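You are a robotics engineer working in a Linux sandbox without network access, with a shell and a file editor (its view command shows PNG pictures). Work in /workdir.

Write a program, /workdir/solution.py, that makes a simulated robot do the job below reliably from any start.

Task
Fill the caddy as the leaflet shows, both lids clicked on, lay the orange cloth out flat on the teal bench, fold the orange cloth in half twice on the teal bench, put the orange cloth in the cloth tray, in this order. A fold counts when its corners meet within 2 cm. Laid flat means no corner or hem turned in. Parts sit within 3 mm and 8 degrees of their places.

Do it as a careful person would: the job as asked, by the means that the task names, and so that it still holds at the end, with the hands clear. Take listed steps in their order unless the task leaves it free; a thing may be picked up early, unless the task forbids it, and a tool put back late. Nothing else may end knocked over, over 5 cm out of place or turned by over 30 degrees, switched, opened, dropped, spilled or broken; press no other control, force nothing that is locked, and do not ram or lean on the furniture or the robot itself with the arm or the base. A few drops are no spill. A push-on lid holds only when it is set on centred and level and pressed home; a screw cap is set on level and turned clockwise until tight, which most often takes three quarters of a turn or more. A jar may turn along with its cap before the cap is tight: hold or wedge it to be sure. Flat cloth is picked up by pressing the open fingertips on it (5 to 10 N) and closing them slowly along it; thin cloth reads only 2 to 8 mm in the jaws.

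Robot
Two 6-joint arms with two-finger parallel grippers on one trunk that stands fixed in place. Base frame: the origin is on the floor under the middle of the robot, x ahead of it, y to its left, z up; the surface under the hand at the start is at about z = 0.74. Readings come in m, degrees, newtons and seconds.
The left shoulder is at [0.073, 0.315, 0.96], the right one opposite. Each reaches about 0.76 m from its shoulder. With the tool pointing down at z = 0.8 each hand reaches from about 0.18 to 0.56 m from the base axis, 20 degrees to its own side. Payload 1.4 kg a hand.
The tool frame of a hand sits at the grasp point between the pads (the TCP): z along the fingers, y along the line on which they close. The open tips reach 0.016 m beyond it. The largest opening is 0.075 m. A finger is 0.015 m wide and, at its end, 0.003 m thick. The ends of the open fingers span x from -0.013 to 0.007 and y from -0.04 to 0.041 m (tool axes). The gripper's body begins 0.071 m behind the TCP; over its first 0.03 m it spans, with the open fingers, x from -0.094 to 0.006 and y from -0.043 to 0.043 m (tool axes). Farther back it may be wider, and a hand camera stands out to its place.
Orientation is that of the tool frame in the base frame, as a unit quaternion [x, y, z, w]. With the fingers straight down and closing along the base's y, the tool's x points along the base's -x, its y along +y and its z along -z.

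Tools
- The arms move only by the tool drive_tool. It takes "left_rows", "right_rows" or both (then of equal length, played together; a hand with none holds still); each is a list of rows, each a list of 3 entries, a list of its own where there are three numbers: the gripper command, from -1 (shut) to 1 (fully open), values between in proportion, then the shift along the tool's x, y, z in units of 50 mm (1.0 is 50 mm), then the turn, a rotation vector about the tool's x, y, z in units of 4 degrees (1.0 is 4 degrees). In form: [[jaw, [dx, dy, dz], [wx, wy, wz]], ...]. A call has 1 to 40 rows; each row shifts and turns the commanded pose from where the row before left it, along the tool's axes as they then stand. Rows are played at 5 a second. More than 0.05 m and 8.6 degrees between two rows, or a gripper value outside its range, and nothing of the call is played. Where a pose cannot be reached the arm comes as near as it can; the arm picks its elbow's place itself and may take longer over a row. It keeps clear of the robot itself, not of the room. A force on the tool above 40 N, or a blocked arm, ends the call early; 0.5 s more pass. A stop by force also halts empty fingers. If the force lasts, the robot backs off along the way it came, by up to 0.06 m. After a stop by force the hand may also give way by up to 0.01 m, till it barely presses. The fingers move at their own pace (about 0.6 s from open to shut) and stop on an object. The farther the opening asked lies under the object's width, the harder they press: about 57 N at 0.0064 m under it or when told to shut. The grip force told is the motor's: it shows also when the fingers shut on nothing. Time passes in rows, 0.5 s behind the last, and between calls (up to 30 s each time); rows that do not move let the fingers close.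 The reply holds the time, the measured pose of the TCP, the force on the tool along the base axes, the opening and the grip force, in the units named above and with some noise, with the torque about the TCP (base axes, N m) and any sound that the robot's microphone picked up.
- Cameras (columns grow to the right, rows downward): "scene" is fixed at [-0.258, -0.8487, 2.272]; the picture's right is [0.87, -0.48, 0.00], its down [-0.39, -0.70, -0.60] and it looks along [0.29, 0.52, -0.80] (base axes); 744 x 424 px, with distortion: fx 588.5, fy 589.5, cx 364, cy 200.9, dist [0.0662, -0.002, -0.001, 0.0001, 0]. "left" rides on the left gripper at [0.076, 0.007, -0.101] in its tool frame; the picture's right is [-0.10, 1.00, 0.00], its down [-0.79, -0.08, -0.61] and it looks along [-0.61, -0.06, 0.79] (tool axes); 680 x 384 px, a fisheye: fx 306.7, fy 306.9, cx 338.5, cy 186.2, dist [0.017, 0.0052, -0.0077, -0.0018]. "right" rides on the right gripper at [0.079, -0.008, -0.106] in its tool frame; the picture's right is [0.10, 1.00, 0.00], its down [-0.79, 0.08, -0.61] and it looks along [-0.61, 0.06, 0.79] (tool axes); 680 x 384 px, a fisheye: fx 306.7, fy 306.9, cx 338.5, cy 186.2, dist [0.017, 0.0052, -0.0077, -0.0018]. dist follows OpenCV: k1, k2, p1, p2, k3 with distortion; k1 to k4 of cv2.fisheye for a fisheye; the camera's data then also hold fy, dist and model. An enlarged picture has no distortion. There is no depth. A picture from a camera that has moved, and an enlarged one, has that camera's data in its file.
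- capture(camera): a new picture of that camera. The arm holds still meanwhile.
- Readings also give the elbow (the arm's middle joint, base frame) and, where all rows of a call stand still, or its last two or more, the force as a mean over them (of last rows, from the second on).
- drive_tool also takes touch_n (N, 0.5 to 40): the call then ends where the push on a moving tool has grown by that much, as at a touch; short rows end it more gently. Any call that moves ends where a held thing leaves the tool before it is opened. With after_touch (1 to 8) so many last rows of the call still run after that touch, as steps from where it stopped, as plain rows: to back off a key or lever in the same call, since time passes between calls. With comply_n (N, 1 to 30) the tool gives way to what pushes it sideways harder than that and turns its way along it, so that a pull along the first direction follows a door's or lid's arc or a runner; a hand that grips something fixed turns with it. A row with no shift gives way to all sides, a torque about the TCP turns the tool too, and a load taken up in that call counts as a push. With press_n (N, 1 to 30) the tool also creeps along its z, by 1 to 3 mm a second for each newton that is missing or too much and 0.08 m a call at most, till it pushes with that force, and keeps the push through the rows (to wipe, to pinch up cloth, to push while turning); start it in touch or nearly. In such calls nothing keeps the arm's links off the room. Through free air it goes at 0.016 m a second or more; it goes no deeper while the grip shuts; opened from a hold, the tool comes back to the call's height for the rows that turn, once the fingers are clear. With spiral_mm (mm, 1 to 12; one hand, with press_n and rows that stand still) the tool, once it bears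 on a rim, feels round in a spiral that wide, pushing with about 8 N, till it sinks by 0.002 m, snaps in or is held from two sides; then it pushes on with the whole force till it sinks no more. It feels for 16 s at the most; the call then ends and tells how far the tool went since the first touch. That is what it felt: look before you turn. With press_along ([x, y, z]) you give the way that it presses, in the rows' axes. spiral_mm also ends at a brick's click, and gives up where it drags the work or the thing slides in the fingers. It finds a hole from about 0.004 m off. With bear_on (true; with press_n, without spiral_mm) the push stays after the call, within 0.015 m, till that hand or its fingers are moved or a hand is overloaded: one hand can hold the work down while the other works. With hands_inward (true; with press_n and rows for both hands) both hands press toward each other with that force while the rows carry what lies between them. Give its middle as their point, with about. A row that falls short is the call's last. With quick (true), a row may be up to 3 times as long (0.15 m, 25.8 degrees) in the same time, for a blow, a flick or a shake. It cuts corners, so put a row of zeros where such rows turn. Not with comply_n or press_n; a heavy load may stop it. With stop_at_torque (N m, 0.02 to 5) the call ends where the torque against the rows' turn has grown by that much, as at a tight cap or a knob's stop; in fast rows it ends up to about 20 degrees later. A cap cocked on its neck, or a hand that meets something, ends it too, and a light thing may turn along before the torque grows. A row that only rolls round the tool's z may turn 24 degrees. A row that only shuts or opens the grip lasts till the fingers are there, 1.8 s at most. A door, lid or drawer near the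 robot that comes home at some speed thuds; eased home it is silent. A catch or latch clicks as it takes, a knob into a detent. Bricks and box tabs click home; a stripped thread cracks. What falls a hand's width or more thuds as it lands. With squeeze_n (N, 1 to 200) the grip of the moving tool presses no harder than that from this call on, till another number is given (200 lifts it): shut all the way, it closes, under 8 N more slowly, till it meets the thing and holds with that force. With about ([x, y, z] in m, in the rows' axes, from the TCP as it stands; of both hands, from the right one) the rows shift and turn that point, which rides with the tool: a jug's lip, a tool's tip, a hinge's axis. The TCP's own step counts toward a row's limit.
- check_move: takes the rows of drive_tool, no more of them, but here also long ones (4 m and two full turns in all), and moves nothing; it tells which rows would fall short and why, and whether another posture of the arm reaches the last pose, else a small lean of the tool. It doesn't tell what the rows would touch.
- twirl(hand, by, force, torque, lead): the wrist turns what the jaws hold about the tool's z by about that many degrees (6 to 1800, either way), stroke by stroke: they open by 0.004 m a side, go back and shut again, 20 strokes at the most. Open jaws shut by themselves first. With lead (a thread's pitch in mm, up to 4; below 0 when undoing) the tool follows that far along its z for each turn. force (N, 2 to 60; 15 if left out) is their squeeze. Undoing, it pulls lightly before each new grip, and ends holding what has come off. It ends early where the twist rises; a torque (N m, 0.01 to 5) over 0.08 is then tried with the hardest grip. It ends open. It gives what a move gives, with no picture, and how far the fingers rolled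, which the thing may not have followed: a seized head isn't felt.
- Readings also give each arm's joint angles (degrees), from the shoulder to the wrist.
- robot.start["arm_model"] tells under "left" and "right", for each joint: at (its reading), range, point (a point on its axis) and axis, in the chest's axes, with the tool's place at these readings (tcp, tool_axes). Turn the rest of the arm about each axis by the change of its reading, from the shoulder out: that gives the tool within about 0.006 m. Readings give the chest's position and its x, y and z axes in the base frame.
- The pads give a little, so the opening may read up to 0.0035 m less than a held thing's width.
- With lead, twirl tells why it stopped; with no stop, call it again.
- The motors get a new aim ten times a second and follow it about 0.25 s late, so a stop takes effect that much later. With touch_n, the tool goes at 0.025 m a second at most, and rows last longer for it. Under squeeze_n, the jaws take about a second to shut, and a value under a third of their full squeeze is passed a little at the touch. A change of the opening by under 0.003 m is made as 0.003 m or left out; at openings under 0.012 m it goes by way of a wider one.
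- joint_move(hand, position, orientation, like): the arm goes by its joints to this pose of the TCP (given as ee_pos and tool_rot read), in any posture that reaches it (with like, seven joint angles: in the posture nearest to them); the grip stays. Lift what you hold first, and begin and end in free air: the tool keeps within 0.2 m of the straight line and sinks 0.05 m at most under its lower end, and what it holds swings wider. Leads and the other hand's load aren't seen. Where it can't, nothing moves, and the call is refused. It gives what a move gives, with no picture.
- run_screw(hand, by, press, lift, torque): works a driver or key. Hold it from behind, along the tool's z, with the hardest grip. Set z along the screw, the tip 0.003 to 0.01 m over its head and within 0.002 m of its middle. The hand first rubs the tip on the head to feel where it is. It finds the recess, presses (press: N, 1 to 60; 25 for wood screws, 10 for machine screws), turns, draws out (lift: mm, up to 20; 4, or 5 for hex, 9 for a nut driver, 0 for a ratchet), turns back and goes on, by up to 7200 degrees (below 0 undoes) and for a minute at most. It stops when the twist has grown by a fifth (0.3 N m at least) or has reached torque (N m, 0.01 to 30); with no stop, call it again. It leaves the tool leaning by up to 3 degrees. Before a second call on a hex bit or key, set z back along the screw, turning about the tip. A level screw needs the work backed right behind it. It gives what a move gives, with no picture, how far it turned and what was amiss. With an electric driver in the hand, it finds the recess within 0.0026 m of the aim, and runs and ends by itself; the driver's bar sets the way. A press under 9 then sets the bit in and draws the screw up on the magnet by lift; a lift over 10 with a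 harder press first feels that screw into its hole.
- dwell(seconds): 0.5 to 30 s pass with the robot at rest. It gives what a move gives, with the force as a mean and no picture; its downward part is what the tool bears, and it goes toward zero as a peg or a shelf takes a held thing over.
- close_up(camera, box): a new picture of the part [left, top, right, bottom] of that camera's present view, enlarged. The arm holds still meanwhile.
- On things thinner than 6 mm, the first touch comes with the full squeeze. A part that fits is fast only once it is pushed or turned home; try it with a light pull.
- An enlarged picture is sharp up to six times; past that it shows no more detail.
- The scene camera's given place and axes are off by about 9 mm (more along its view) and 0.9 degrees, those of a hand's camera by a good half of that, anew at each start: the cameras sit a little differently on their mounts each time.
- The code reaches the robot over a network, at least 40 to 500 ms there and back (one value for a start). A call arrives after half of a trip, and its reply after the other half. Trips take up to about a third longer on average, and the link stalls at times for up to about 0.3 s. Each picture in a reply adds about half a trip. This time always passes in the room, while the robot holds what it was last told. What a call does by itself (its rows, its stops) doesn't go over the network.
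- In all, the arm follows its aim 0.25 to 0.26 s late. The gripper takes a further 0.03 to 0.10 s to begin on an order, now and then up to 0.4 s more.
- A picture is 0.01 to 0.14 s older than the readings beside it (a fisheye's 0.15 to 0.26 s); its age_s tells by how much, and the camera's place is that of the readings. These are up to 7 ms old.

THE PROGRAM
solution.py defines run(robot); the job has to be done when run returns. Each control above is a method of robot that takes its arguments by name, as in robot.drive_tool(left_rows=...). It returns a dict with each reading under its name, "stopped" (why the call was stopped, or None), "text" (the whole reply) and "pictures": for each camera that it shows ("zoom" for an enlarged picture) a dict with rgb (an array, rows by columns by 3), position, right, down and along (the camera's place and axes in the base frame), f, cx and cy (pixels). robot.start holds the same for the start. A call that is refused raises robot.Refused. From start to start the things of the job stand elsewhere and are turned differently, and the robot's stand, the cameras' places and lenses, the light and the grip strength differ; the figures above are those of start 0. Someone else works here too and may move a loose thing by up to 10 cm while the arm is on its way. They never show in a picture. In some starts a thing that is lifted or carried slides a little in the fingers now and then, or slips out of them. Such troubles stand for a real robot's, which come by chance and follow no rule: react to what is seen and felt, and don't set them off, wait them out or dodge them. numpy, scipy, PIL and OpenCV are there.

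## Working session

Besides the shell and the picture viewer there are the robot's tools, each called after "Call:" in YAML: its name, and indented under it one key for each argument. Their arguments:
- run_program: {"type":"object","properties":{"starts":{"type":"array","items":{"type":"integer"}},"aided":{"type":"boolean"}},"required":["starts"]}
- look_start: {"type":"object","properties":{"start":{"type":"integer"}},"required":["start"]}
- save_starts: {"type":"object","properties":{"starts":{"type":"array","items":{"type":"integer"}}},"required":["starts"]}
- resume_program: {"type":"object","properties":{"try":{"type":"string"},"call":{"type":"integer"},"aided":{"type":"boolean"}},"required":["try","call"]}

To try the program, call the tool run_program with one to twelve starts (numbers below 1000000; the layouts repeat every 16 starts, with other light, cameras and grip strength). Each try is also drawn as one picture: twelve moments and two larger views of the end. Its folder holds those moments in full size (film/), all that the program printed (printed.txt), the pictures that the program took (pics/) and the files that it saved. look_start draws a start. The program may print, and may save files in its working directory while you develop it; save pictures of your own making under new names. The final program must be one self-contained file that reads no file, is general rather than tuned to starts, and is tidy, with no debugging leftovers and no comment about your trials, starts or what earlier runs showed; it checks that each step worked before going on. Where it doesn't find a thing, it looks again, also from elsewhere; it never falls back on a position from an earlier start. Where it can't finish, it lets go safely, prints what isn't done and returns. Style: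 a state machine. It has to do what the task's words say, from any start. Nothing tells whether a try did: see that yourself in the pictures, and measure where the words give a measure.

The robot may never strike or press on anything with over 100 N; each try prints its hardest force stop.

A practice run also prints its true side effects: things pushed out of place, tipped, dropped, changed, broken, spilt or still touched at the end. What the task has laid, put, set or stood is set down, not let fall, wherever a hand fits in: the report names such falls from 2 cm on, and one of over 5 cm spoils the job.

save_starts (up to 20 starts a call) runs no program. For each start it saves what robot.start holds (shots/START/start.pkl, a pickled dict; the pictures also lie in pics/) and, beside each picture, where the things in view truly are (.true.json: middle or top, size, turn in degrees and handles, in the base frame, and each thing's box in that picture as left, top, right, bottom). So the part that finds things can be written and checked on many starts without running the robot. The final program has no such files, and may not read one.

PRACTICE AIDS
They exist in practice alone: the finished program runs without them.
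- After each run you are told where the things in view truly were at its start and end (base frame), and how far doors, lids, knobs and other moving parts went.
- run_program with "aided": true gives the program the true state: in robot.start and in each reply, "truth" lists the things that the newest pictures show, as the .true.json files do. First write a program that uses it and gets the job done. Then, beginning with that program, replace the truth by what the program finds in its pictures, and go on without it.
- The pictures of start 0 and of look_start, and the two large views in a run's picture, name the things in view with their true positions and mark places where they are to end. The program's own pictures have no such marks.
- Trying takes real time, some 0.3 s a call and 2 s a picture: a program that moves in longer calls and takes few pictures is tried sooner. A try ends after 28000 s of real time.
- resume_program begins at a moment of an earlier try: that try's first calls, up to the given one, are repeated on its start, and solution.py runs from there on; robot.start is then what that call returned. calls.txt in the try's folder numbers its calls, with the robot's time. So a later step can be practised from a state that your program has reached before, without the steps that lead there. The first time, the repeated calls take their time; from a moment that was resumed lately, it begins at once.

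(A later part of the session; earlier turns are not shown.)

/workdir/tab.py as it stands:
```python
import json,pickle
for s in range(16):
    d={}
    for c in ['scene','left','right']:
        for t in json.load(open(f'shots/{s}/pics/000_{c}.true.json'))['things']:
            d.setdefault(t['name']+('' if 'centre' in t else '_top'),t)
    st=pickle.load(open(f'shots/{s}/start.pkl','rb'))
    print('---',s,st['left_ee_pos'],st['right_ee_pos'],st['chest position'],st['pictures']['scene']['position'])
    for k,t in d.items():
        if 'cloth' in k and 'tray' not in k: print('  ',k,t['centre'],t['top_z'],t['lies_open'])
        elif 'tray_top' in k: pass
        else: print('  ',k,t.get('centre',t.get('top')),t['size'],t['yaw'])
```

View /workdir/v/a.png

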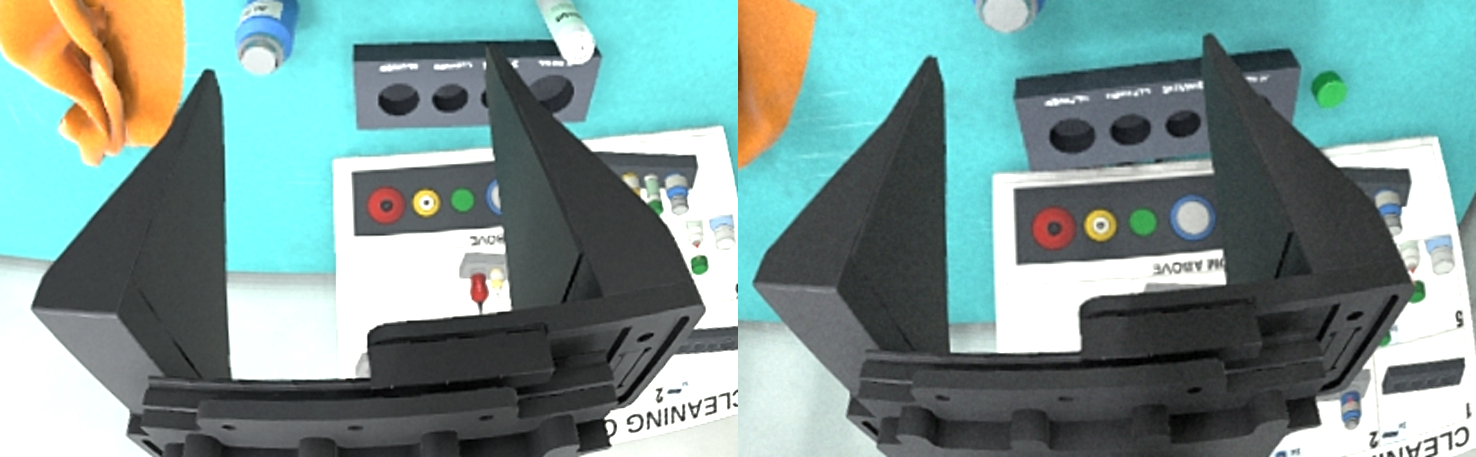

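```bash
cd /workdir; ls; ls src dev runs; wc -l src/*; cat src/p0_head.py src/p1_arm.py
```

```text
dev
pics
runs
shots
solution.py
src
start0
tab.py
v
dev:
S.pkl
S2.pkl
a1.py
a10.py
a2.py
a3.py
a4.py
a5.py
a6.py
a7.py
a8.py
a9.py
arm0.py
c1.py
cam.py
e1.py
e2.py
e3.py
e4.py
fit0.py
kin.py
poses.pkl
reach.py
sheet.py

runs:
002_start3
003_start3
004_start4
005_start0
005_start13
005_start2
005_start9
006_start3
007_start3
008_start3

src:
build.sh
dbg.py
p0_head.py
p1_arm.py
p2_picture.py
t1.py
t2.py
    2 src/build.sh
   20 src/dbg.py
   92 src/p0_head.py
  280 src/p1_arm.py
   46 src/p2_picture.py
   17 src/t1.py
   17 src/t2.py
  474 total
"""Fill the cleaning caddy, then flatten the cloth, fold it twice and put it in the tray."""
import itertools
import re
from collections import namedtuple

import cv2
import numpy as np
from scipy.ndimage import gaussian_filter1d
from scipy.spatial.transform import Rotation

BENCH_Z = 0.74
HANDS = ("left", "right")
OPEN = 0.075
TIP = 0.016
UP = np.array([0.0, 0.0, 1.0])


class Trouble(Exception):
    """A step did not work; the state machine decides whether to try again."""


# ------------------------------------------------------------------ geometry

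Pose = namedtuple("Pose", "p R")


def vec(*parts):
    return np.hstack(parts).astype(float)


def norm(v):
    return np.linalg.norm(v, axis=-1)


def unit(v):
    v = np.asarray(v, float)
    return v / (norm(v)[..., None] + 1e-12)


def cross(a, b):
    return np.array([a[1] * b[2] - a[2] * b[1], a[2] * b[0] - a[0] * b[2], a[0] * b[1] - a[1] * b[0]])


def turn(rotvec):
    return cv2.Rodrigues(np.asarray(rotvec, float))[0]


def turn_of(matrix):
    return Rotation.from_matrix(matrix).as_rotvec()


def squared_up(matrix):
    u, _, v = np.linalg.svd(matrix)
    return u @ v


def angle_about(axis, a, b):
    return np.arctan2(axis @ cross(a, b), a @ b - (a @ axis) * (b @ axis))


def wrapped(angle):
    return (angle + np.pi) % (2 * np.pi) - np.pi


def heading(v):
    return np.degrees(np.arctan2(v[1], v[0]))


def towards(degrees):
    return np.array([np.cos(np.radians(degrees)), np.sin(np.radians(degrees)), 0.0])


def pointing(yaw=0.0, lean=0.0):
    """Tool axes with the jaws level: the camera looks along yaw, and the fingers lean that way."""
    return turn(UP * np.radians(yaw)) @ turn([0, -np.radians(lean), 0]) @ np.diag([-1.0, 1.0, -1.0])


def shifted(pose, by):
    return Pose(pose.p + by, pose.R)


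def between(a, b, part):
    return Pose(a.p + (b.p - a.p) * part, a.R @ turn(turn_of(a.R.T @ b.R) * part))


def to_world(pose, points):
    return pose.p + np.asarray(points) @ pose.R.T


def to_local(pose, points):
    return (np.asarray(points) - pose.p) @ pose.R


# ---------------------------------------------------------------------- arms

JOINTS = [0, 1, 3, 4, 5, 6]
LIMIT_MARGIN = np.radians(3.0)
HAND_MASS_CENTRE = np.array([-0.04, 0.0, -0.12])
NO_TURN = [0.0, 0.0, 0.0]


class Chain:
    """Kinematics of one arm: a turret, three parallel pitch joints and a two-axis wrist."""

    def __init__(self, model, chest):
        self.at = np.radians(model["at"])[JOINTS]
        self.low, self.high = np.radians(model["range"])[JOINTS].T
        self.points = np.array(model["point"])[JOINTS] + chest
        self.axes = unit(np.array(model["axis"])[JOINTS])
        self.tool = Pose(np.array(model["tcp"]) + chest, squared_up(np.array(model["tool_axes"]).T))
        self.wrist = self.points[5] + self.axes[5] * ((self.points[4] - self.points[5]) @ self.axes[5])
        self.radial = cross(self.axes[1], UP)
        self.base = self.points[0]

    def frames(self, q):
        """The tool's pose, and a point on and the direction of each joint's axis."""
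        rot, shift, points, axes = np.eye(3), np.zeros(3), [], []
        for point, axis, angle in zip(self.points, self.axes, q - self.at):
            points.append(rot @ point + shift)
            axes.append(rot @ axis)
            step = turn(axis * angle)
            shift, rot = shift + rot @ (point - step @ point), rot @ step
        return Pose(rot @ self.tool.p + shift, rot @ self.tool.R), np.array(points), np.array(axes)

    def forward(self, q):
        return self.frames(q)[0]

    def jacobian(self, q, at=None):
        pose, points, axes = self.frames(q)
        return np.vstack([np.cross(axes, (pose.p if at is None else at) - points).T, axes.T])

    def _in_plane(self, v):
        return complex(v[2], v @ self.radial)

    def inverse(self, pose, margin=LIMIT_MARGIN):
        """Elbow-up joint angles for a pose, or None where it is out of reach."""
        pitch_axis, tool = self.axes[1], self.tool
        wrist = to_world(pose, to_local(tool, self.wrist))
        swing = angle_about(UP, self.radial, wrist - self.base)
        back = turn(-UP * swing)
        wrist, rot = self.base + back @ (wrist - self.base), back @ pose.R
        side = np.sign(self.axes[4] @ cross(pitch_axis, tool.R[:, 2]))
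        tilt_axis = side * unit(cross(pitch_axis, rot[:, 2]))
        pitch = angle_about(pitch_axis, self.axes[4], tilt_axis)
        pitched = turn(pitch_axis * pitch)
        span = self._in_plane(wrist + pitched @ (self.points[3] - self.wrist) - self.points[1])
        upper = self._in_plane(self.points[2] - self.points[1])
        fore = self._in_plane(self.points[3] - self.points[2])
        cosine = (abs(upper) ** 2 + abs(span) ** 2 - abs(fore) ** 2) / (2 * abs(upper) * abs(span))
        if abs(cosine) > 0.985:
            return None
        elbow = abs(upper) * span / abs(span) * np.exp(-1j * np.arccos(cosine))
        first, second = np.angle(elbow / upper), np.angle((span - elbow) / fore)
        tilt = angle_about(tilt_axis, pitched @ tool.R[:, 2], rot[:, 2])
        tilted = turn(tilt_axis * tilt) @ pitched
        roll = angle_about(tilted @ self.axes[5], tilted @ tool.R[:, 0], rot[:, 0])
        q = self.at + [swing * self.axes[0][2], first, second - first, pitch - second, tilt, roll]
        middle = (self.low + self.high) / 2
        q = middle + wrapped(q - middle)
        return q if self.room(q) >= margin else None

    def room(self, q):
        return min((q - self.low).min(), (self.high - q).min())

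    def refine(self, q, pose, spread=0.001):
        """Joint angles near q that fit a read pose."""
        for _ in range(2):
            now, jac = self.forward(q), self.jacobian(q)
            weight = 1 / vec([1e-4] * 3, [spread] * 3)
            miss = vec(pose.p - now.p, turn_of(pose.R @ now.R.T)) * weight
            jac = jac * weight[:, None]
            q = q + np.linalg.solve(jac.T @ jac + np.eye(6) / 0.001 ** 2, jac.T @ miss)
        return q


class Arm:
    """One arm: its readings, the pose it was last told, its friction and its calibration."""

    def __init__(self, name, start):
        self.name = name
        self.chain = Chain(start["arm_model"][name], np.array(start["chest position"]))
        self.q = self.chain.at.copy()
        self.told = self.chain.tool
        self.jaw = self.width = start[name + "_width"]
        self.force = np.zeros(3)
        self.squeeze = 0.0
        self.drag = np.radians([[0.35, 1.1, 0.8, 0.8, 0.8, 0.8]]) * [[-1], [1]]
        self.way = np.zeros(6)
        self.errors = np.zeros(9)
        picture = Picture(start["pictures"][name])
        self.given_mount = Pose(to_local(self.chain.tool, picture.pose.p), self.chain.tool.R.T @ picture.pose.R)

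    def read(self, reply):
        name = self.name
        if name + "_ee_pos" not in reply:
            return
        pose = Pose(np.array(reply[name + "_ee_pos"]), Rotation.from_quat(reply[name + "_tool_rot"]).as_matrix())
        self.q = self.chain.refine(np.radians(reply[name + "_joint angles"])[JOINTS], pose)
        self.width = reply[name + "_width"]
        self.squeeze = reply[name + "_finger_force"]
        self.force = np.array(reply.get(name + "_mean force", reply[name + "_force"]))

    def error_basis(self, q):
        """How the joints' true angles depend on the calibration: offsets, and sag under the hand."""
        pose, points, axes = self.chain.frames(q)
        lever = (np.cross(to_world(pose, HAND_MASS_CENTRE) - points, -UP) * axes).sum(1)
        return np.hstack([np.eye(6), np.diag(lever - [0, 0.3, 0, 0, 0, 0])[:, [1, 3, 4]]])

    def true_pose(self, q):
        return self.chain.forward(q + self.error_basis(q) @ self.errors)

    @property
    def pose(self):
        return self.true_pose(self.q)

    def joints_for(self, pose):
        """The readings at which the tool truly has this pose."""
        q = self.chain.inverse(pose, -np.radians(2))
        if q is not None:
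            q = q - self.error_basis(q) @ self.errors
        if q is None or self.chain.room(q) < np.radians(1):
            raise Trouble(f"the {self.name} hand cannot reach {np.round(pose.p, 3)}")
        return q

    def reaches(self, pose, margin=2 * LIMIT_MARGIN):
        return self.chain.inverse(pose, margin) is not None

    @property
    def lag(self):
        told = self.chain.inverse(self.told, -np.pi)
        return np.zeros(6) if told is None else self.chain.refine(told, self.told) - self.q

    def commands(self, path, share=1.0):
        """Joint commands that lead each moving joint by its friction."""
        lead, before, out = self.lag.clip(*self.drag), self.q, []
        for q in path:
            moving = np.abs(q - before) > np.radians(0.025)
            way = np.sign(q - before)
            drag = np.where(way > 0, self.drag[1], self.drag[0])
            lead = np.where(moving, drag * share, lead)
            self.way = np.where(moving, way, self.way)
            before = np.where(moving, q, before)
            out.append(np.clip(q + lead, self.chain.low + 0.004, self.chain.high - 0.004))
        return out

    def learn(self, before):
        """Take the lag of the joints that have just slid as their friction."""
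        lag = self.lag
        for joint, moved in enumerate(self.q - before):
            if moved * self.way[joint] > np.radians(0.08) and abs(lag[joint]) < np.radians(3):
                side = int(moved > 0)
                gain = 0.8 if abs(moved) < np.radians(3) else 0.3
                self.drag[side, joint] += gain * (lag[joint] - self.drag[side, joint])
        self.drag.sort(axis=0)


class Motion:
    """Moves the arms in true coordinates and takes pictures."""

    def __init__(self, robot):
        self.robot = robot
        self.arms = {name: Arm(name, robot.start) for name in HANDS}
        self.reply = robot.start

    def call(self, control, **arguments):
        try:
            reply = getattr(self.robot, control)(**arguments)
        except self.robot.Refused as refusal:
            raise Trouble(f"{control} was refused: {refusal}") from refusal
        for arm in self.arms.values():
            arm.read(reply)
        self.reply = reply
        return reply

    def play(self, tracks, **options):
        """Play lists of (commanded pose, opening), one for each arm. True if all of it ran."""
        count = max(len(track) for track in tracks.values())
        tracks = {arm: [(arm.told, arm.jaw)] + track + track[-1:] * (count - len(track))
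                  for arm, track in tracks.items()}
        steps = {arm: [track[0]] for arm, track in tracks.items()}
        for i in range(count):
            pairs = {arm: track[i:i + 2] for arm, track in tracks.items()}
            size = max(max(norm(b.p - a.p) / 0.049, norm(turn_of(a.R.T @ b.R)) / np.radians(8.4))
                       for (a, _), (b, _) in pairs.values())
            parts = int(size) + 1
            for arm, ((a, _), (b, jaw)) in pairs.items():
                steps[arm] += [(between(a, b, (k + 1) / parts), jaw) for k in range(parts)]
        total = len(next(iter(steps.values()))) - 1
        return all(self._drive({arm: track[i:i + 41] for arm, track in steps.items()}, options)
                   for i in range(0, total, 40))

    def _drive(self, tracks, options):
        rows = {arm.name + "_rows": [[float(np.clip(2 * jaw / OPEN - 1, -1, 1)),
                                      (to_local(a, b.p) / 0.05).tolist(),
                                      (np.degrees(turn_of(a.R.T @ b.R)) / 4).tolist()]
                                     for (a, _), (b, jaw) in zip(track, track[1:])]
                for arm, track in tracks.items()}
        reply = self.call("drive_tool", **rows, **options)
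        cut = reply["stopped"] or "out of reach" in reply["text"]
        row = re.search(r"row (\d+)", reply["stopped"] or reply["text"]) if cut else None
        for arm, track in tracks.items():
            last = min(int(row.group(1)), len(track) - 1) if row else len(track) - 1
            arm.told, arm.jaw = track[last]
            now = arm.chain.forward(arm.q)
            if "press_n" in options:
                along = arm.told.R @ unit(options.get("press_along", UP))
                arm.told = shifted(arm.told, along * ((now.p - arm.told.p) @ along))
            elif cut:
                along = unit(arm.told.p - track[last - 1][0].p)
                arm.told = shifted(arm.told, along * ((now.p - arm.told.p) @ along))
                if "row's line" not in reply["text"]:
                    arm.told = now
        return not cut

    def follow(self, paths, jaws=None, share=1.0, rest=0, **options):
        """Take the arms through lists of joint readings, one a row."""
        tracks, befores = {}, {}
        for arm, path in paths.items():
            jaw = arm.jaw if jaws is None else jaws
            track = [(arm.chain.forward(q), jaw) for q in arm.commands(path, share)]
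            tracks[arm], befores[arm] = track + track[-1:] * rest, arm.q
        done = self.play(tracks, **options)
        if done and "press_n" not in options:
            for arm, before in befores.items():
                arm.learn(before)
        return done

    @staticmethod
    def paces(lengths, step):
        """Parts of a way, one a row, that start and end gently."""
        count = int(np.ceil(max(lengths) / step)) or 1
        weights = np.minimum(np.minimum(np.arange(1, count + 3), np.arange(count + 2, 0, -1)), 3.0)
        if count < 3:
            weights = np.ones(count)
        return np.cumsum(weights) / weights.sum()

    def straight(self, goals, step=0.02, **options):
        """Move the tools along straight lines."""
        starts = {arm: arm.pose for arm in goals}
        parts = self.paces([max(norm(goal.p - starts[arm].p), 0.2 * norm(turn_of(goal.R @ starts[arm].R.T)))
                            for arm, goal in goals.items()], step)
        return self.follow({arm: [arm.joints_for(between(starts[arm], goal, part)) for part in parts]
                            for arm, goal in goals.items()}, **options)

    def swing(self, goals, step=0.04, **options):
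        """Move the tools by turning each joint evenly."""
        ends = {arm: arm.joints_for(goal) for arm, goal in goals.items()}
        parts = self.paces([max(norm(goals[arm].p - arm.pose.p), 0.3 * np.abs(end - arm.q).max())
                            for arm, end in ends.items()], step)
        return self.follow({arm: [arm.q + (end - arm.q) * part for part in parts] for arm, end in ends.items()},
                           **options)

    def settle(self, goals, within=0.0005, tries=5, point=np.zeros(3)):
        """Creep on until a point of each tool is where the goals have it."""
        for _ in range(tries):
            paths = {}
            for arm, goal in goals.items():
                now = arm.pose
                if (norm(to_world(now, point) - to_world(goal, point)) > within
                        or norm(turn_of(goal.R @ now.R.T)) > np.radians(0.2) + within * 8):
                    paths[arm] = [arm.joints_for(goal)]
            if not paths or not self.follow(paths, share=0.95, rest=1):
                return

    def grip(self, arm, opening, rows=3, **options):
        return self.play({arm: [(arm.told, opening)] * rows}, **options)

    def picture(self, camera, box=None):
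        if box is None:
            return Picture(self.call("capture", camera=camera)["pictures"][camera])
        return Picture(self.call("close_up", camera=camera, box=[int(v) for v in box])["pictures"]["zoom"])
```

```bash
cd /workdir; cat src/p2_picture.py src/dbg.py src/t2.py src/build.sh dev/fit0.py dev/sheet.py
```

```text
# ------------------------------------------------------------------ pictures

class Picture:
    """A picture with its lens and the pose of its camera."""

    def __init__(self, data):
        self.rgb = data["rgb"]
        self.given = self.pose = Pose(np.array(data["position"], float),
                                      squared_up(np.array([data["right"], data["down"], data["along"]]).T))
        self.focal = np.array([data["f"], data.get("fy", data["f"])])
        self.centre = np.array([data["cx"], data["cy"]])
        self.model = data.get("model")
        self.dist = np.array(data.get("dist", np.zeros(4)), float)
        self.size = np.array(self.rgb.shape[1::-1])

    def _bend(self, square):
        k = self.dist
        square = np.minimum(square, 2.1)
        return 1 + square * (k[0] + square * (k[1] + square * (k[2] + square * k[3])))

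    def pixels(self, local):
        """Where points, given in the camera's axes, show."""
        flat, depth = local[..., :2], local[..., 2:]
        if self.model == "fisheye":
            off = norm(flat)[..., None] + 1e-12
            angle = np.arctan2(off, depth)
            return flat / off * angle * self._bend(angle ** 2) * self.focal + self.centre
        return flat / np.maximum(depth, 1e-4) * self.focal + self.centre

    def project(self, points):
        return self.pixels(to_local(self.pose, points))

    def rays(self, pixels):
        flat = (np.asarray(pixels, float) - self.centre) / self.focal
        if self.model != "fisheye":
            return unit(np.concatenate([flat, np.ones_like(flat[..., :1])], -1)) @ self.pose.R.T
        angle = off = norm(flat)[..., None] + 1e-12
        for _ in range(5):
            angle = off / self._bend(angle ** 2)
        return np.concatenate([flat / off * np.sin(angle), np.cos(angle)], -1) @ self.pose.R.T

    def on_plane(self, pixels, z):
        rays = self.rays(pixels)
        return self.pose.p + rays * (z - self.pose.p[2]) / np.minimum(rays[..., 2:], -1e-3)


import pickle as _pk, time as _tm
LOG = []
def log(*a):
    LOG.append(a)
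def say(*a):
    LOG.append(('say', ' '.join(np.array2string(x, precision=4, suppress_small=True, max_line_width=200) if isinstance(x, np.ndarray) else (f'{x:.4f}' if isinstance(x, float) else str(x)) for x in a)))
def dump():
    _pk.dump(LOG, open('log.pkl', 'wb'))
    open('say.txt', 'w').write('\n'.join(e[1] for e in LOG if e[0] == 'say'))
_call = Motion.call
def _logged(self, control, **arguments):
    r = _call(self, control, **arguments)
    self.calls = getattr(self, 'calls', 0) + 1
    if 'truth' in r: self.truth = r['truth']
    LOG.append(('call', self.calls, control, arguments, r))
    return r
Motion.call = _logged
def truth(m, name):
    return [t for t in getattr(m, 'truth', m.robot.start.get('truth')) if t['name'] == name][-1]
def run(robot):
    m=Motion(robot); log('start',robot.start)
    try: work(m)
    finally: dump()
def work(m):
    L,R=m.arms['left'],m.arms['right']
    g={L:Pose(vec([.5,.3,.91]),pointing(70,10)),R:Pose(vec([.5,-.3,.86]),pointing(0,25))}
    m.swing(g,rest=2); q0={a:a.q.copy() for a in g}; s=np.array([1,1,1,-1,1,1.])
    for c in np.r_[np.arange(0,2.6,.2),np.arange(2.6,-2.6,-.2),np.arange(-2.6,2.7,.2)]:
        m.play({a:[(a.chain.forward(q0[a]+np.radians(c)*s),a.jaw)]*2 for a in g})
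        log('d',c,[np.degrees(a.q-q0[a])*s for a in g])
    for rep,(n,end) in enumerate([(6,2.),(6,2.),(6,2.1),(6,2.2),(6,1.9),(3,2.),(3,2.),(12,2.),(12,2.),(12,2.1),(12,2.2)]):
        cs=np.r_[0,-2.5,-2.5,np.linspace(0,end,n+1),end,end]
        m.play({a:[(a.chain.forward(q0[a]+np.radians(c)*s),a.jaw) for c in cs] for a in g})
        say(n,end,*[(end-np.degrees(a.q-q0[a])*s).round(2) for a in g],(L.pose.p*1e3).round(1))
    for k in range(3):
        m.call('dwell',seconds=5); say('dwell',*[(end-np.degrees(a.q-q0[a])*s).round(2) for a in g],(L.pose.p*1e3).round(1))
#!/bin/bash
cd /workdir/src; cat $(ls p[0-9]_*.py) "$@" > ../solution.py; python3 -c "import ast;ast.parse(open('../solution.py').read())"
from kin import *
exec(open('cam.py').read())
from scipy.optimize import least_squares
from scipy.ndimage import gaussian_filter1d
import glob
A=np.array
np.set_printoptions(precision=2,suppress=True,linewidth=170)
def seg(a,b,n,inw):
    t=np.linspace(0.04,0.96,n)[:,None]; a,b=A(a,float),A(b,float)
    return a+(b-a)*t,np.tile(unit(b-a),(n,1)),np.tile(inw,(n,1)).astype(float)
def ring(c,r,n):
    a=np.arange(n)*2*np.pi/n; u=np.c_[np.cos(a),np.sin(a),0*a]
    return c+r*u,np.c_[-u[:,1],u[:,0],0*a],-u
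def cat(L): return [np.vstack(x) for x in zip(*L)]
def normals(cam,P,T,I):
    u=cam.project(P); t=cam.project(P+T*1e-4)-u; t/=np.linalg.norm(t,axis=1)[:,None]+1e-12
    n=np.c_[t[:,1],-t[:,0]]; s=np.sign(((cam.project(P+I*1e-4)-u)*n).sum(1)); return u,-n*s[:,None],t
def search(img,u,n,t,reach):
    """rise of img going outward"""
    s=np.arange(-reach-2,reach+2.01,0.5); prof=0
    for k in(-1.5,0,1.5):
        m=(u[:,None]+n[:,None]*s[None,:,None]+k*t[:,None]).astype(np.float32)
        prof=prof+cv2.remap(img,m[...,0],m[...,1],cv2.INTER_CUBIC,borderMode=cv2.BORDER_CONSTANT,borderValue=np.nan)/3
    g=np.nan_to_num(gaussian_filter1d(prof,1.3,axis=1,order=1))*2
    w=g[:,4:-4]*np.exp(-0.5*(s[4:-4]/reach/1.2)**2); i=w.argmax(1)+4; r=np.arange(len(u))
    a,b,c=g[r,i-1],g[r,i],g[r,i+1]; ok=(b>=a)&(b>=c)&(b>0)
    d=s[i]+0.5*np.clip(0.5*(a-c)/np.minimum(a-2*b+c,-1e-9),-1,1)
    return d,np.where(ok,b,0)
def box_edges(cam,c,half,z0,z1,n=16):
    """outer silhouette of a box"""
    L=[]; sg=[(1,1),(-1,1),(-1,-1),(1,-1)]; cs=[A([c[0]+a*half[0],c[1]+b*half[1]]) for a,b in sg]; ns=[A(v,float) for v in([0,1,0],[-1,0,0],[0,-1,0],[1,0,0])]
    front=[(cam.p[:2]-cs[i])@ns[i][:2]>0 for i in range(4)]
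    for i in range(4):
        a,b=cs[i],cs[(i+1)%4]; m=int(n*np.linalg.norm(a-b)/0.074)
        L.append(seg([*a,z0],[*b,z0],m,[0,0,1]) if front[i] else seg([*a,z1],[*b,z1],m,-ns[i]))
        if front[i]!=front[i-1]: L.append(seg([*a,z0],[*a,z1],5,-(ns[i-1] if front[i] else ns[i])))
    return cat(L)
def finger_mask(rgb):
    g=cv2.GaussianBlur(rgb.astype(np.float32),(0,0),1).max(2); m=np.zeros(g.shape,np.uint8)
    for pts in([(262,135),(285,135),(290,300),(400,280),(405,135),(435,135),(550,260),(550,384),(155,384),(155,270)],):
        cv2.fillPoly(m,[A(pts,np.int32)],1)
    return m
def moved(cam,x,p0,R0):
    cam.p=p0+x[:3]; cam.R=rotv(x[3:6])@R0
HOLES=A([[0.005,0.0665,0.0235],[0.005,0.015,0.0145],[0.005,-0.0235,0.0165],[0.005,-0.066,0.0175]])
def fit_left(cam,C,B,holes,prior=None,draw=False):
    img=cam.rgb.astype(np.float32); G=img[...,1].copy(); Tl=(img[...,1]+img[...,2])/2-img[...,0]; Lg=np.log(img.mean(2)+5)*40
    fm=finger_mask(cam.rgb); p0,R0=cam.p.copy(),cam.R.copy(); x=np.zeros(6) if prior is None else prior.copy()
    for reach in(22,16,12,8,5,3,2,2):
        moved(cam,x,p0,R0)
        sets=[(box_edges(cam,C,(0.037,0.105),0.74,0.766),Tl if reach>4 else G,2)]
        if reach<9: sets.append((cat([ring(A([C[0]+h[0],C[1]+h[1],0.766]),h[2],24) for h in holes]),G,1))
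        x0,x1,y0,y1=B[0]-.295,B[0]+.295,B[1]-.63,B[1]+.63
        sets.append((cat([seg([x0,y0,.74],[x0,y1,.74],60,[1,0,0]),seg([x1,y0,.74],[x1,y1,.74],60,[-1,0,0]),seg([x0,y1,.74],[x1,y1,.74],40,[0,-1,0]),seg([x0,y0,.74],[x1,y0,.74],30,[0,1,0])]),-Tl,4))
        PP=[];NN=[];QQ=[];ID=[]
        for k,((P,T,I),im,th) in enumerate(sets):
            u,n,t=normals(cam,P,T,I); ok=(u[:,0]>5)&(u[:,0]<675)&(u[:,1]>3)&(u[:,1]<380)&(np.hypot(u[:,0]-338,u[:,1]-186)<320)
            ok[ok]=fm[u[ok,1].astype(int),u[ok,0].astype(int)]==0
            if not ok.any(): continue
            P,u,n,t=P[ok],u[ok],n[ok],t[ok]; d,w=search(im,u,n,t,reach); ok=w>th
            PP.append(P[ok]);NN.append(n[ok]);QQ.append((u+n*d[:,None])[ok]);ID.append(np.full(ok.sum(),k))
        PP,NN,QQ=map(np.vstack,(PP,NN,QQ)); ID=np.concatenate(ID)
        def res(x):
            moved(cam,x,p0,R0); return np.r_[((cam.project(PP)-QQ)*NN).sum(1),x[:3]/0.01*reach/8,x[3:]/0.06*reach/8]
        s=least_squares(res,x,loss='cauchy',f_scale=reach/6,x_scale=[.001]*3+[.005]*3); x=s.x
    r=res(x)[:-6]
    if draw:
        im=cv2.resize(cam.rgb[...,::-1],None,fx=2,fy=2)
        for q,e in zip(QQ,r): cv2.circle(im,(int(q[0]*2+1),int(q[1]*2+1)),2,(0,255,0) if abs(e)<0.7 else (0,0,255),-1)
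        return x,r,im
    return x,r,(PP,NN,QQ,ID)
import sys,pickle,cv2,numpy as np,glob
def sheet(ims,cols,w,out='/workdir/v/a.png'):
    t=[]
    hh=max(int(i.shape[0]*w/i.shape[1]) for i in ims)
    for i in ims:
        i=cv2.resize(i,(w,int(i.shape[0]*w/i.shape[1])),interpolation=cv2.INTER_AREA); t.append(cv2.copyMakeBorder(i,0,hh-i.shape[0],0,0,0))
    while len(t)%cols: t.append(t[0]*0)
    cv2.imwrite(out,np.vstack([np.hstack(t[i:i+cols]) for i in range(0,len(t),cols)]))
if __name__=='__main__':
    run=glob.glob('/workdir/runs/%03d_*'%int(sys.argv[1]))[0]; cols=int(sys.argv[2]); w=int(sys.argv[3])
    fs=[f for f in sorted(glob.glob(run+'/pics/*.png')) if not f.split('/')[-1].startswith('000')]
    if len(sys.argv)>4: fs=eval(sys.argv[4],{'fs':fs,'n':lambda f:int(f.split('/')[-1].split('_')[0])})
    ims=[]
    for f in fs:
        i=cv2.imread(f); cv2.putText(i,f.split('/')[-1][:-4],(5,28),0,1,(0,255,255),2); ims.append(i)
    sheet(ims,cols,w)
```

View /workdir/start0/pics/000_scene.png

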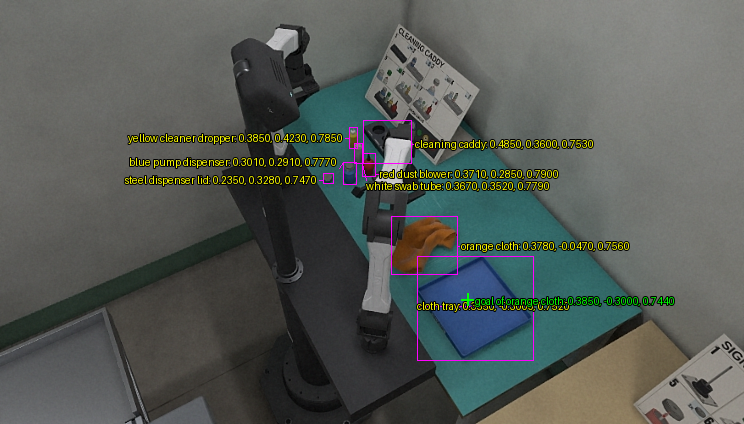

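```bash
cd /workdir; python3 tab.py | head -60; python3 - <<'E'
import json
t=json.load(open('shots/0/pics/'+[f for f in __import__('os').listdir('shots/0/pics') if 'scene' in f and 'true' in f][0]))
for x in (t if isinstance(t,list) else t.get('things',t)): print(x)
E
```

```text
--- 0 [0.1961, 0.5147, 0.9615] [0.2694, -0.0076, 0.9652] [-0.0002, 0.0, 0.96] [-0.258  -0.8487  2.272 ]
   blue pump dispenser [0.301, 0.291, 0.777] [0.044, 0.044, 0.075] 115.0
   white swab tube [0.367, 0.352, 0.779] [0.026, 0.026, 0.079] 116.0
   yellow cleaner dropper [0.385, 0.423, 0.785] [0.03, 0.03, 0.09] -160.0
   red dust blower [0.371, 0.285, 0.79] [0.042, 0.042, 0.1] 88.0
   steel dispenser lid [0.235, 0.328, 0.747] [0.034, 0.034, 0.015] -95.0
   green tube lid [0.36, 0.19, 0.747] [0.027, 0.027, 0.015] -172.0
   orange cloth [0.378, -0.047, 0.756] 0.797 0.31
   teal bench_top [0.49, 0.1, 0.74] [1.26, 0.59] -90.0
   cleaning caddy [0.485, 0.36, 0.753] [0.21, 0.074, 0.026] -90.0
   cloth tray [0.385, -0.3, 0.752] [0.235, 0.235, 0.025] -90.0
--- 1 [0.3034, 0.1361, 0.9964] [0.2596, -0.067, 0.9646] [-0.0, 0.0001, 0.9599] [ 0.0382 -0.9167  1.1649]
   blue pump dispenser [0.416, 0.452, 0.777] [0.044, 0.044, 0.075] 177.0
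   white swab tube [0.296, 0.358, 0.779] [0.026, 0.026, 0.079] -49.0
   yellow cleaner dropper [0.304, 0.156, 0.785] [0.03, 0.03, 0.09] 48.0
   red dust blower [0.551, 0.014, 0.79] [0.042, 0.042, 0.1] 11.0
   steel dispenser lid [0.439, 0.17, 0.747] [0.034, 0.034, 0.015] -7.0
   green tube lid [0.417, 0.09, 0.747] [0.027, 0.027, 0.015] 67.0
   orange cloth [0.488, -0.067, 0.758] 0.81 0.31
   teal bench_top [0.54, 0.0, 0.74] [1.26, 0.59] -90.0
   cleaning caddy [0.535, 0.26, 0.753] [0.21, 0.074, 0.026] -90.0
--- 2 [0.3075, 0.2521, 1.0203] [0.2676, -0.0281, 0.9654] [-0.0001, 0.0, 0.96] [ 0.0047 -0.8417  1.1496]
   blue pump dispenser [0.413, 0.322, 0.777] [0.044, 0.044, 0.075] -68.0
   white swab tube [0.389, 0.248, 0.779] [0.026, 0.026, 0.079] -22.0
   yellow cleaner dropper [0.452, 0.469, 0.785] [0.03, 0.03, 0.09] -152.0
   red dust blower [0.48, 0.157, 0.79] [0.042, 0.042, 0.1] -32.0
   steel dispenser lid [0.352, 0.42, 0.747] [0.034, 0.034, 0.015] -159.0
   green tube lid [0.309, 0.345, 0.747] [0.027, 0.027, 0.015] 142.0
   orange cloth [0.433, -0.058, 0.758] 0.805 0.31
   teal bench_top [0.54, 0.05, 0.74] [1.26, 0.59] -90.0
   cleaning caddy [0.535, 0.31, 0.753] [0.21, 0.074, 0.026] -90.0
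   cloth tray [0.435, -0.35, 0.752] [0.235, 0.235, 0.025] -90.0
   leaflet [0.71, 0.327, 0.873] [0.42, 0.193, 0.265] -91.0
--- 3 [0.3308, 0.2696, 1.02] [0.2665, -0.0628, 0.9638] [0.0, 0.0001, 0.96] [-0.2195  0.6234  1.5067]
   blue pump dispenser [0.459, 0.192, 0.777] [0.044, 0.044, 0.075] -39.0
   white swab tube [0.457, 0.419, 0.779] [0.026, 0.026, 0.079] -93.0
   yellow cleaner dropper [0.38, 0.205, 0.785] [0.03, 0.03, 0.09] 100.0
   red dust blower [0.35, 0.496, 0.79] [0.042, 0.042, 0.1] -162.0
   steel dispenser lid [0.316, 0.15, 0.747] [0.034, 0.034, 0.015] -175.0
   green tube lid [0.361, 0.384, 0.747] [0.027, 0.027, 0.015] -82.0
   orange cloth [0.509, 0.019, 0.757] 0.795 0.33
   teal bench_top [0.54, 0.1, 0.74] [1.26, 0.59] -90.0
   cleaning caddy [0.535, 0.36, 0.753] [0.21, 0.074, 0.026] -90.0
   cloth tray [0.435, -0.3, 0.752] [0.235, 0.235, 0.025] -90.0
--- 4 [0.3018, 0.2575, 0.9634] [0.319, -0.086, 0.9643] [0.0, 0.0, 0.96] [0.0258 0.0078 1.4777]
   blue pump dispenser [0.353, 0.221, 0.777] [0.044, 0.044, 0.075] -99.0
   white swab tube [0.337, 0.405, 0.779] [0.026, 0.026, 0.079] -62.0
   yellow cleaner dropper [0.336, 0.497, 0.785] [0.03, 0.03, 0.09] -129.0
   red dust blower [0.235, 0.38, 0.79] [0.042, 0.042, 0.1] -4.0
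   steel dispenser lid [0.251, 0.295, 0.747] [0.034, 0.034, 0.015] -146.0
   green tube lid [0.488, 0.452, 0.747] [0.027, 0.027, 0.015] 153.0
   orange cloth [0.409, -0.073, 0.757] 0.806 0.31
   teal bench_top [0.49, 0.05, 0.74] [1.26, 0.59] -90.0
   cleaning caddy [0.485, 0.31, 0.753] [0.21, 0.074, 0.026] -90.0
   cloth tray [0.385, -0.35, 0.752] [0.235, 0.235, 0.025] -90.0
   leaflet [0.649, 0.372, 0.873] [0.42, 0.193, 0.265] -93.0
--- 5 [0.3181, 0.2362, 0.9632] [0.2698, -0.0331, 0.964] [0.0, 0.0, 0.9598] [0.0078 0.1125 2.2095]
   blue pump dispenser [0.544, 0.119, 0.777] [0.044, 0.044, 0.075] 45.0
   white swab tube [0.347, 0.195, 0.779] [0.026, 0.026, 0.079] -102.0
   yellow cleaner dropper [0.405, 0.437, 0.785] [0.03, 0.03, 0.09] 56.0
{'name': 'blue pump dispenser', 'centre': [0.301, 0.291, 0.777], 'size': [0.044, 0.044, 0.075], 'yaw': 115.0, 'tilt': 0, 'foot_top_z': [0.74, 0.815], 'box': [343, 162, 356, 184]}
{'name': 'white swab tube', 'centre': [0.367, 0.352, 0.779], 'size': [0.026, 0.026, 0.079], 'yaw': 116.0, 'tilt': 0, 'foot_top_z': [0.74, 0.819], 'box': [354, 143, 362, 163]}
{'name': 'yellow cleaner dropper', 'centre': [0.385, 0.423, 0.785], 'size': [0.03, 0.03, 0.09], 'yaw': -160.0, 'tilt': 0, 'foot_top_z': [0.74, 0.83], 'box': [349, 127, 357, 148]}
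{'name': 'red dust blower', 'centre': [0.371, 0.285, 0.79], 'size': [0.042, 0.042, 0.1], 'yaw': 88.0, 'tilt': 0, 'foot_top_z': [0.74, 0.84], 'box': [362, 153, 375, 176]}
{'name': 'steel dispenser lid', 'centre': [0.235, 0.328, 0.747], 'size': [0.034, 0.034, 0.015], 'yaw': -95.0, 'tilt': 0, 'foot_top_z': [0.74, 0.755], 'box': [323, 173, 333, 183]}
{'name': 'green tube lid', 'centre': [0.36, 0.19, 0.747], 'size': [0.027, 0.027, 0.015], 'yaw': -172.0, 'tilt': 0, 'foot_top_z': [0.74, 0.755]}
{'name': 'orange cloth', 'centre': [0.378, -0.047, 0.756], 'corners': [[0.438, 0.027, 0.743], [0.263, 0.033, 0.743], [0.265, -0.105, 0.749], [0.478, -0.084, 0.759]], 'top_z': 0.797, 'own_corners': [[0.403, -0.012, 0.741], [0.451, -0.062, 0.741], [0.28, -0.117, 0.741], [0.263, 0.033, 0.743]], 'lies_open': 0.31, 'box': [391, 216, 457, 274]}
{'name': 'teal bench', 'top': [0.49, 0.1, 0.74], 'size': [1.26, 0.59], 'yaw': -90.0}
{'name': 'cloth tray', 'top': [0.385, -0.3, 0.744], 'size': [0.223, 0.223], 'yaw': -90.0}
{'name': 'cleaning caddy', 'centre': [0.485, 0.36, 0.753], 'size': [0.21, 0.074, 0.026], 'yaw': -90.0, 'tilt': 0, 'foot_top_z': [0.74, 0.766], 'box': [363, 120, 411, 163]}
{'name': 'cloth tray', 'centre': [0.385, -0.3, 0.752], 'size': [0.235, 0.235, 0.025], 'yaw': -90.0, 'tilt': 0, 'foot_top_z': [0.74, 0.765], 'box': [417, 256, 533, 360]}
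```

```bash
cd /workdir; ls runs/006_start3/pics | grep png | head -60 | tr '\n' ' '; ls runs/005_start0/pics | grep png | tr '\n' ' '; cd dev; python3 sheet.py 5 3 560 "[f for f in fs if 'left' in f][::3]+[f for f in fs if 'right' in f][::6]"
```

```text
000_left.png 000_right.png 000_scene.png 004_right.png 005_zoom.png 007_right.png 008_zoom.png 012_right.png 013_zoom.png 014_right.png 015_zoom.png 016_right.png 017_zoom.png 021_left.png 022_zoom.png 025_left.png 026_zoom.png 028_left.png 029_zoom.png 000_left.png 000_right.png 000_scene.png 004_left.png 005_right.png 007_left.png 008_right.png 011_left.png 012_right.png 014_left.png 016_right.png 018_left.png 019_right.png 022_left.png 023_right.png 025_left.png 026_right.png 029_left.png 030_right.png 033_left.png 034_right.png 036_left.png 037_right.png 040_left.png 041_right.png 044_left.png 045_right.png 047_left.png 048_right.png 051_left.png 052_right.png 054_left.png 055_right.png 058_left.png 059_right.png 
```

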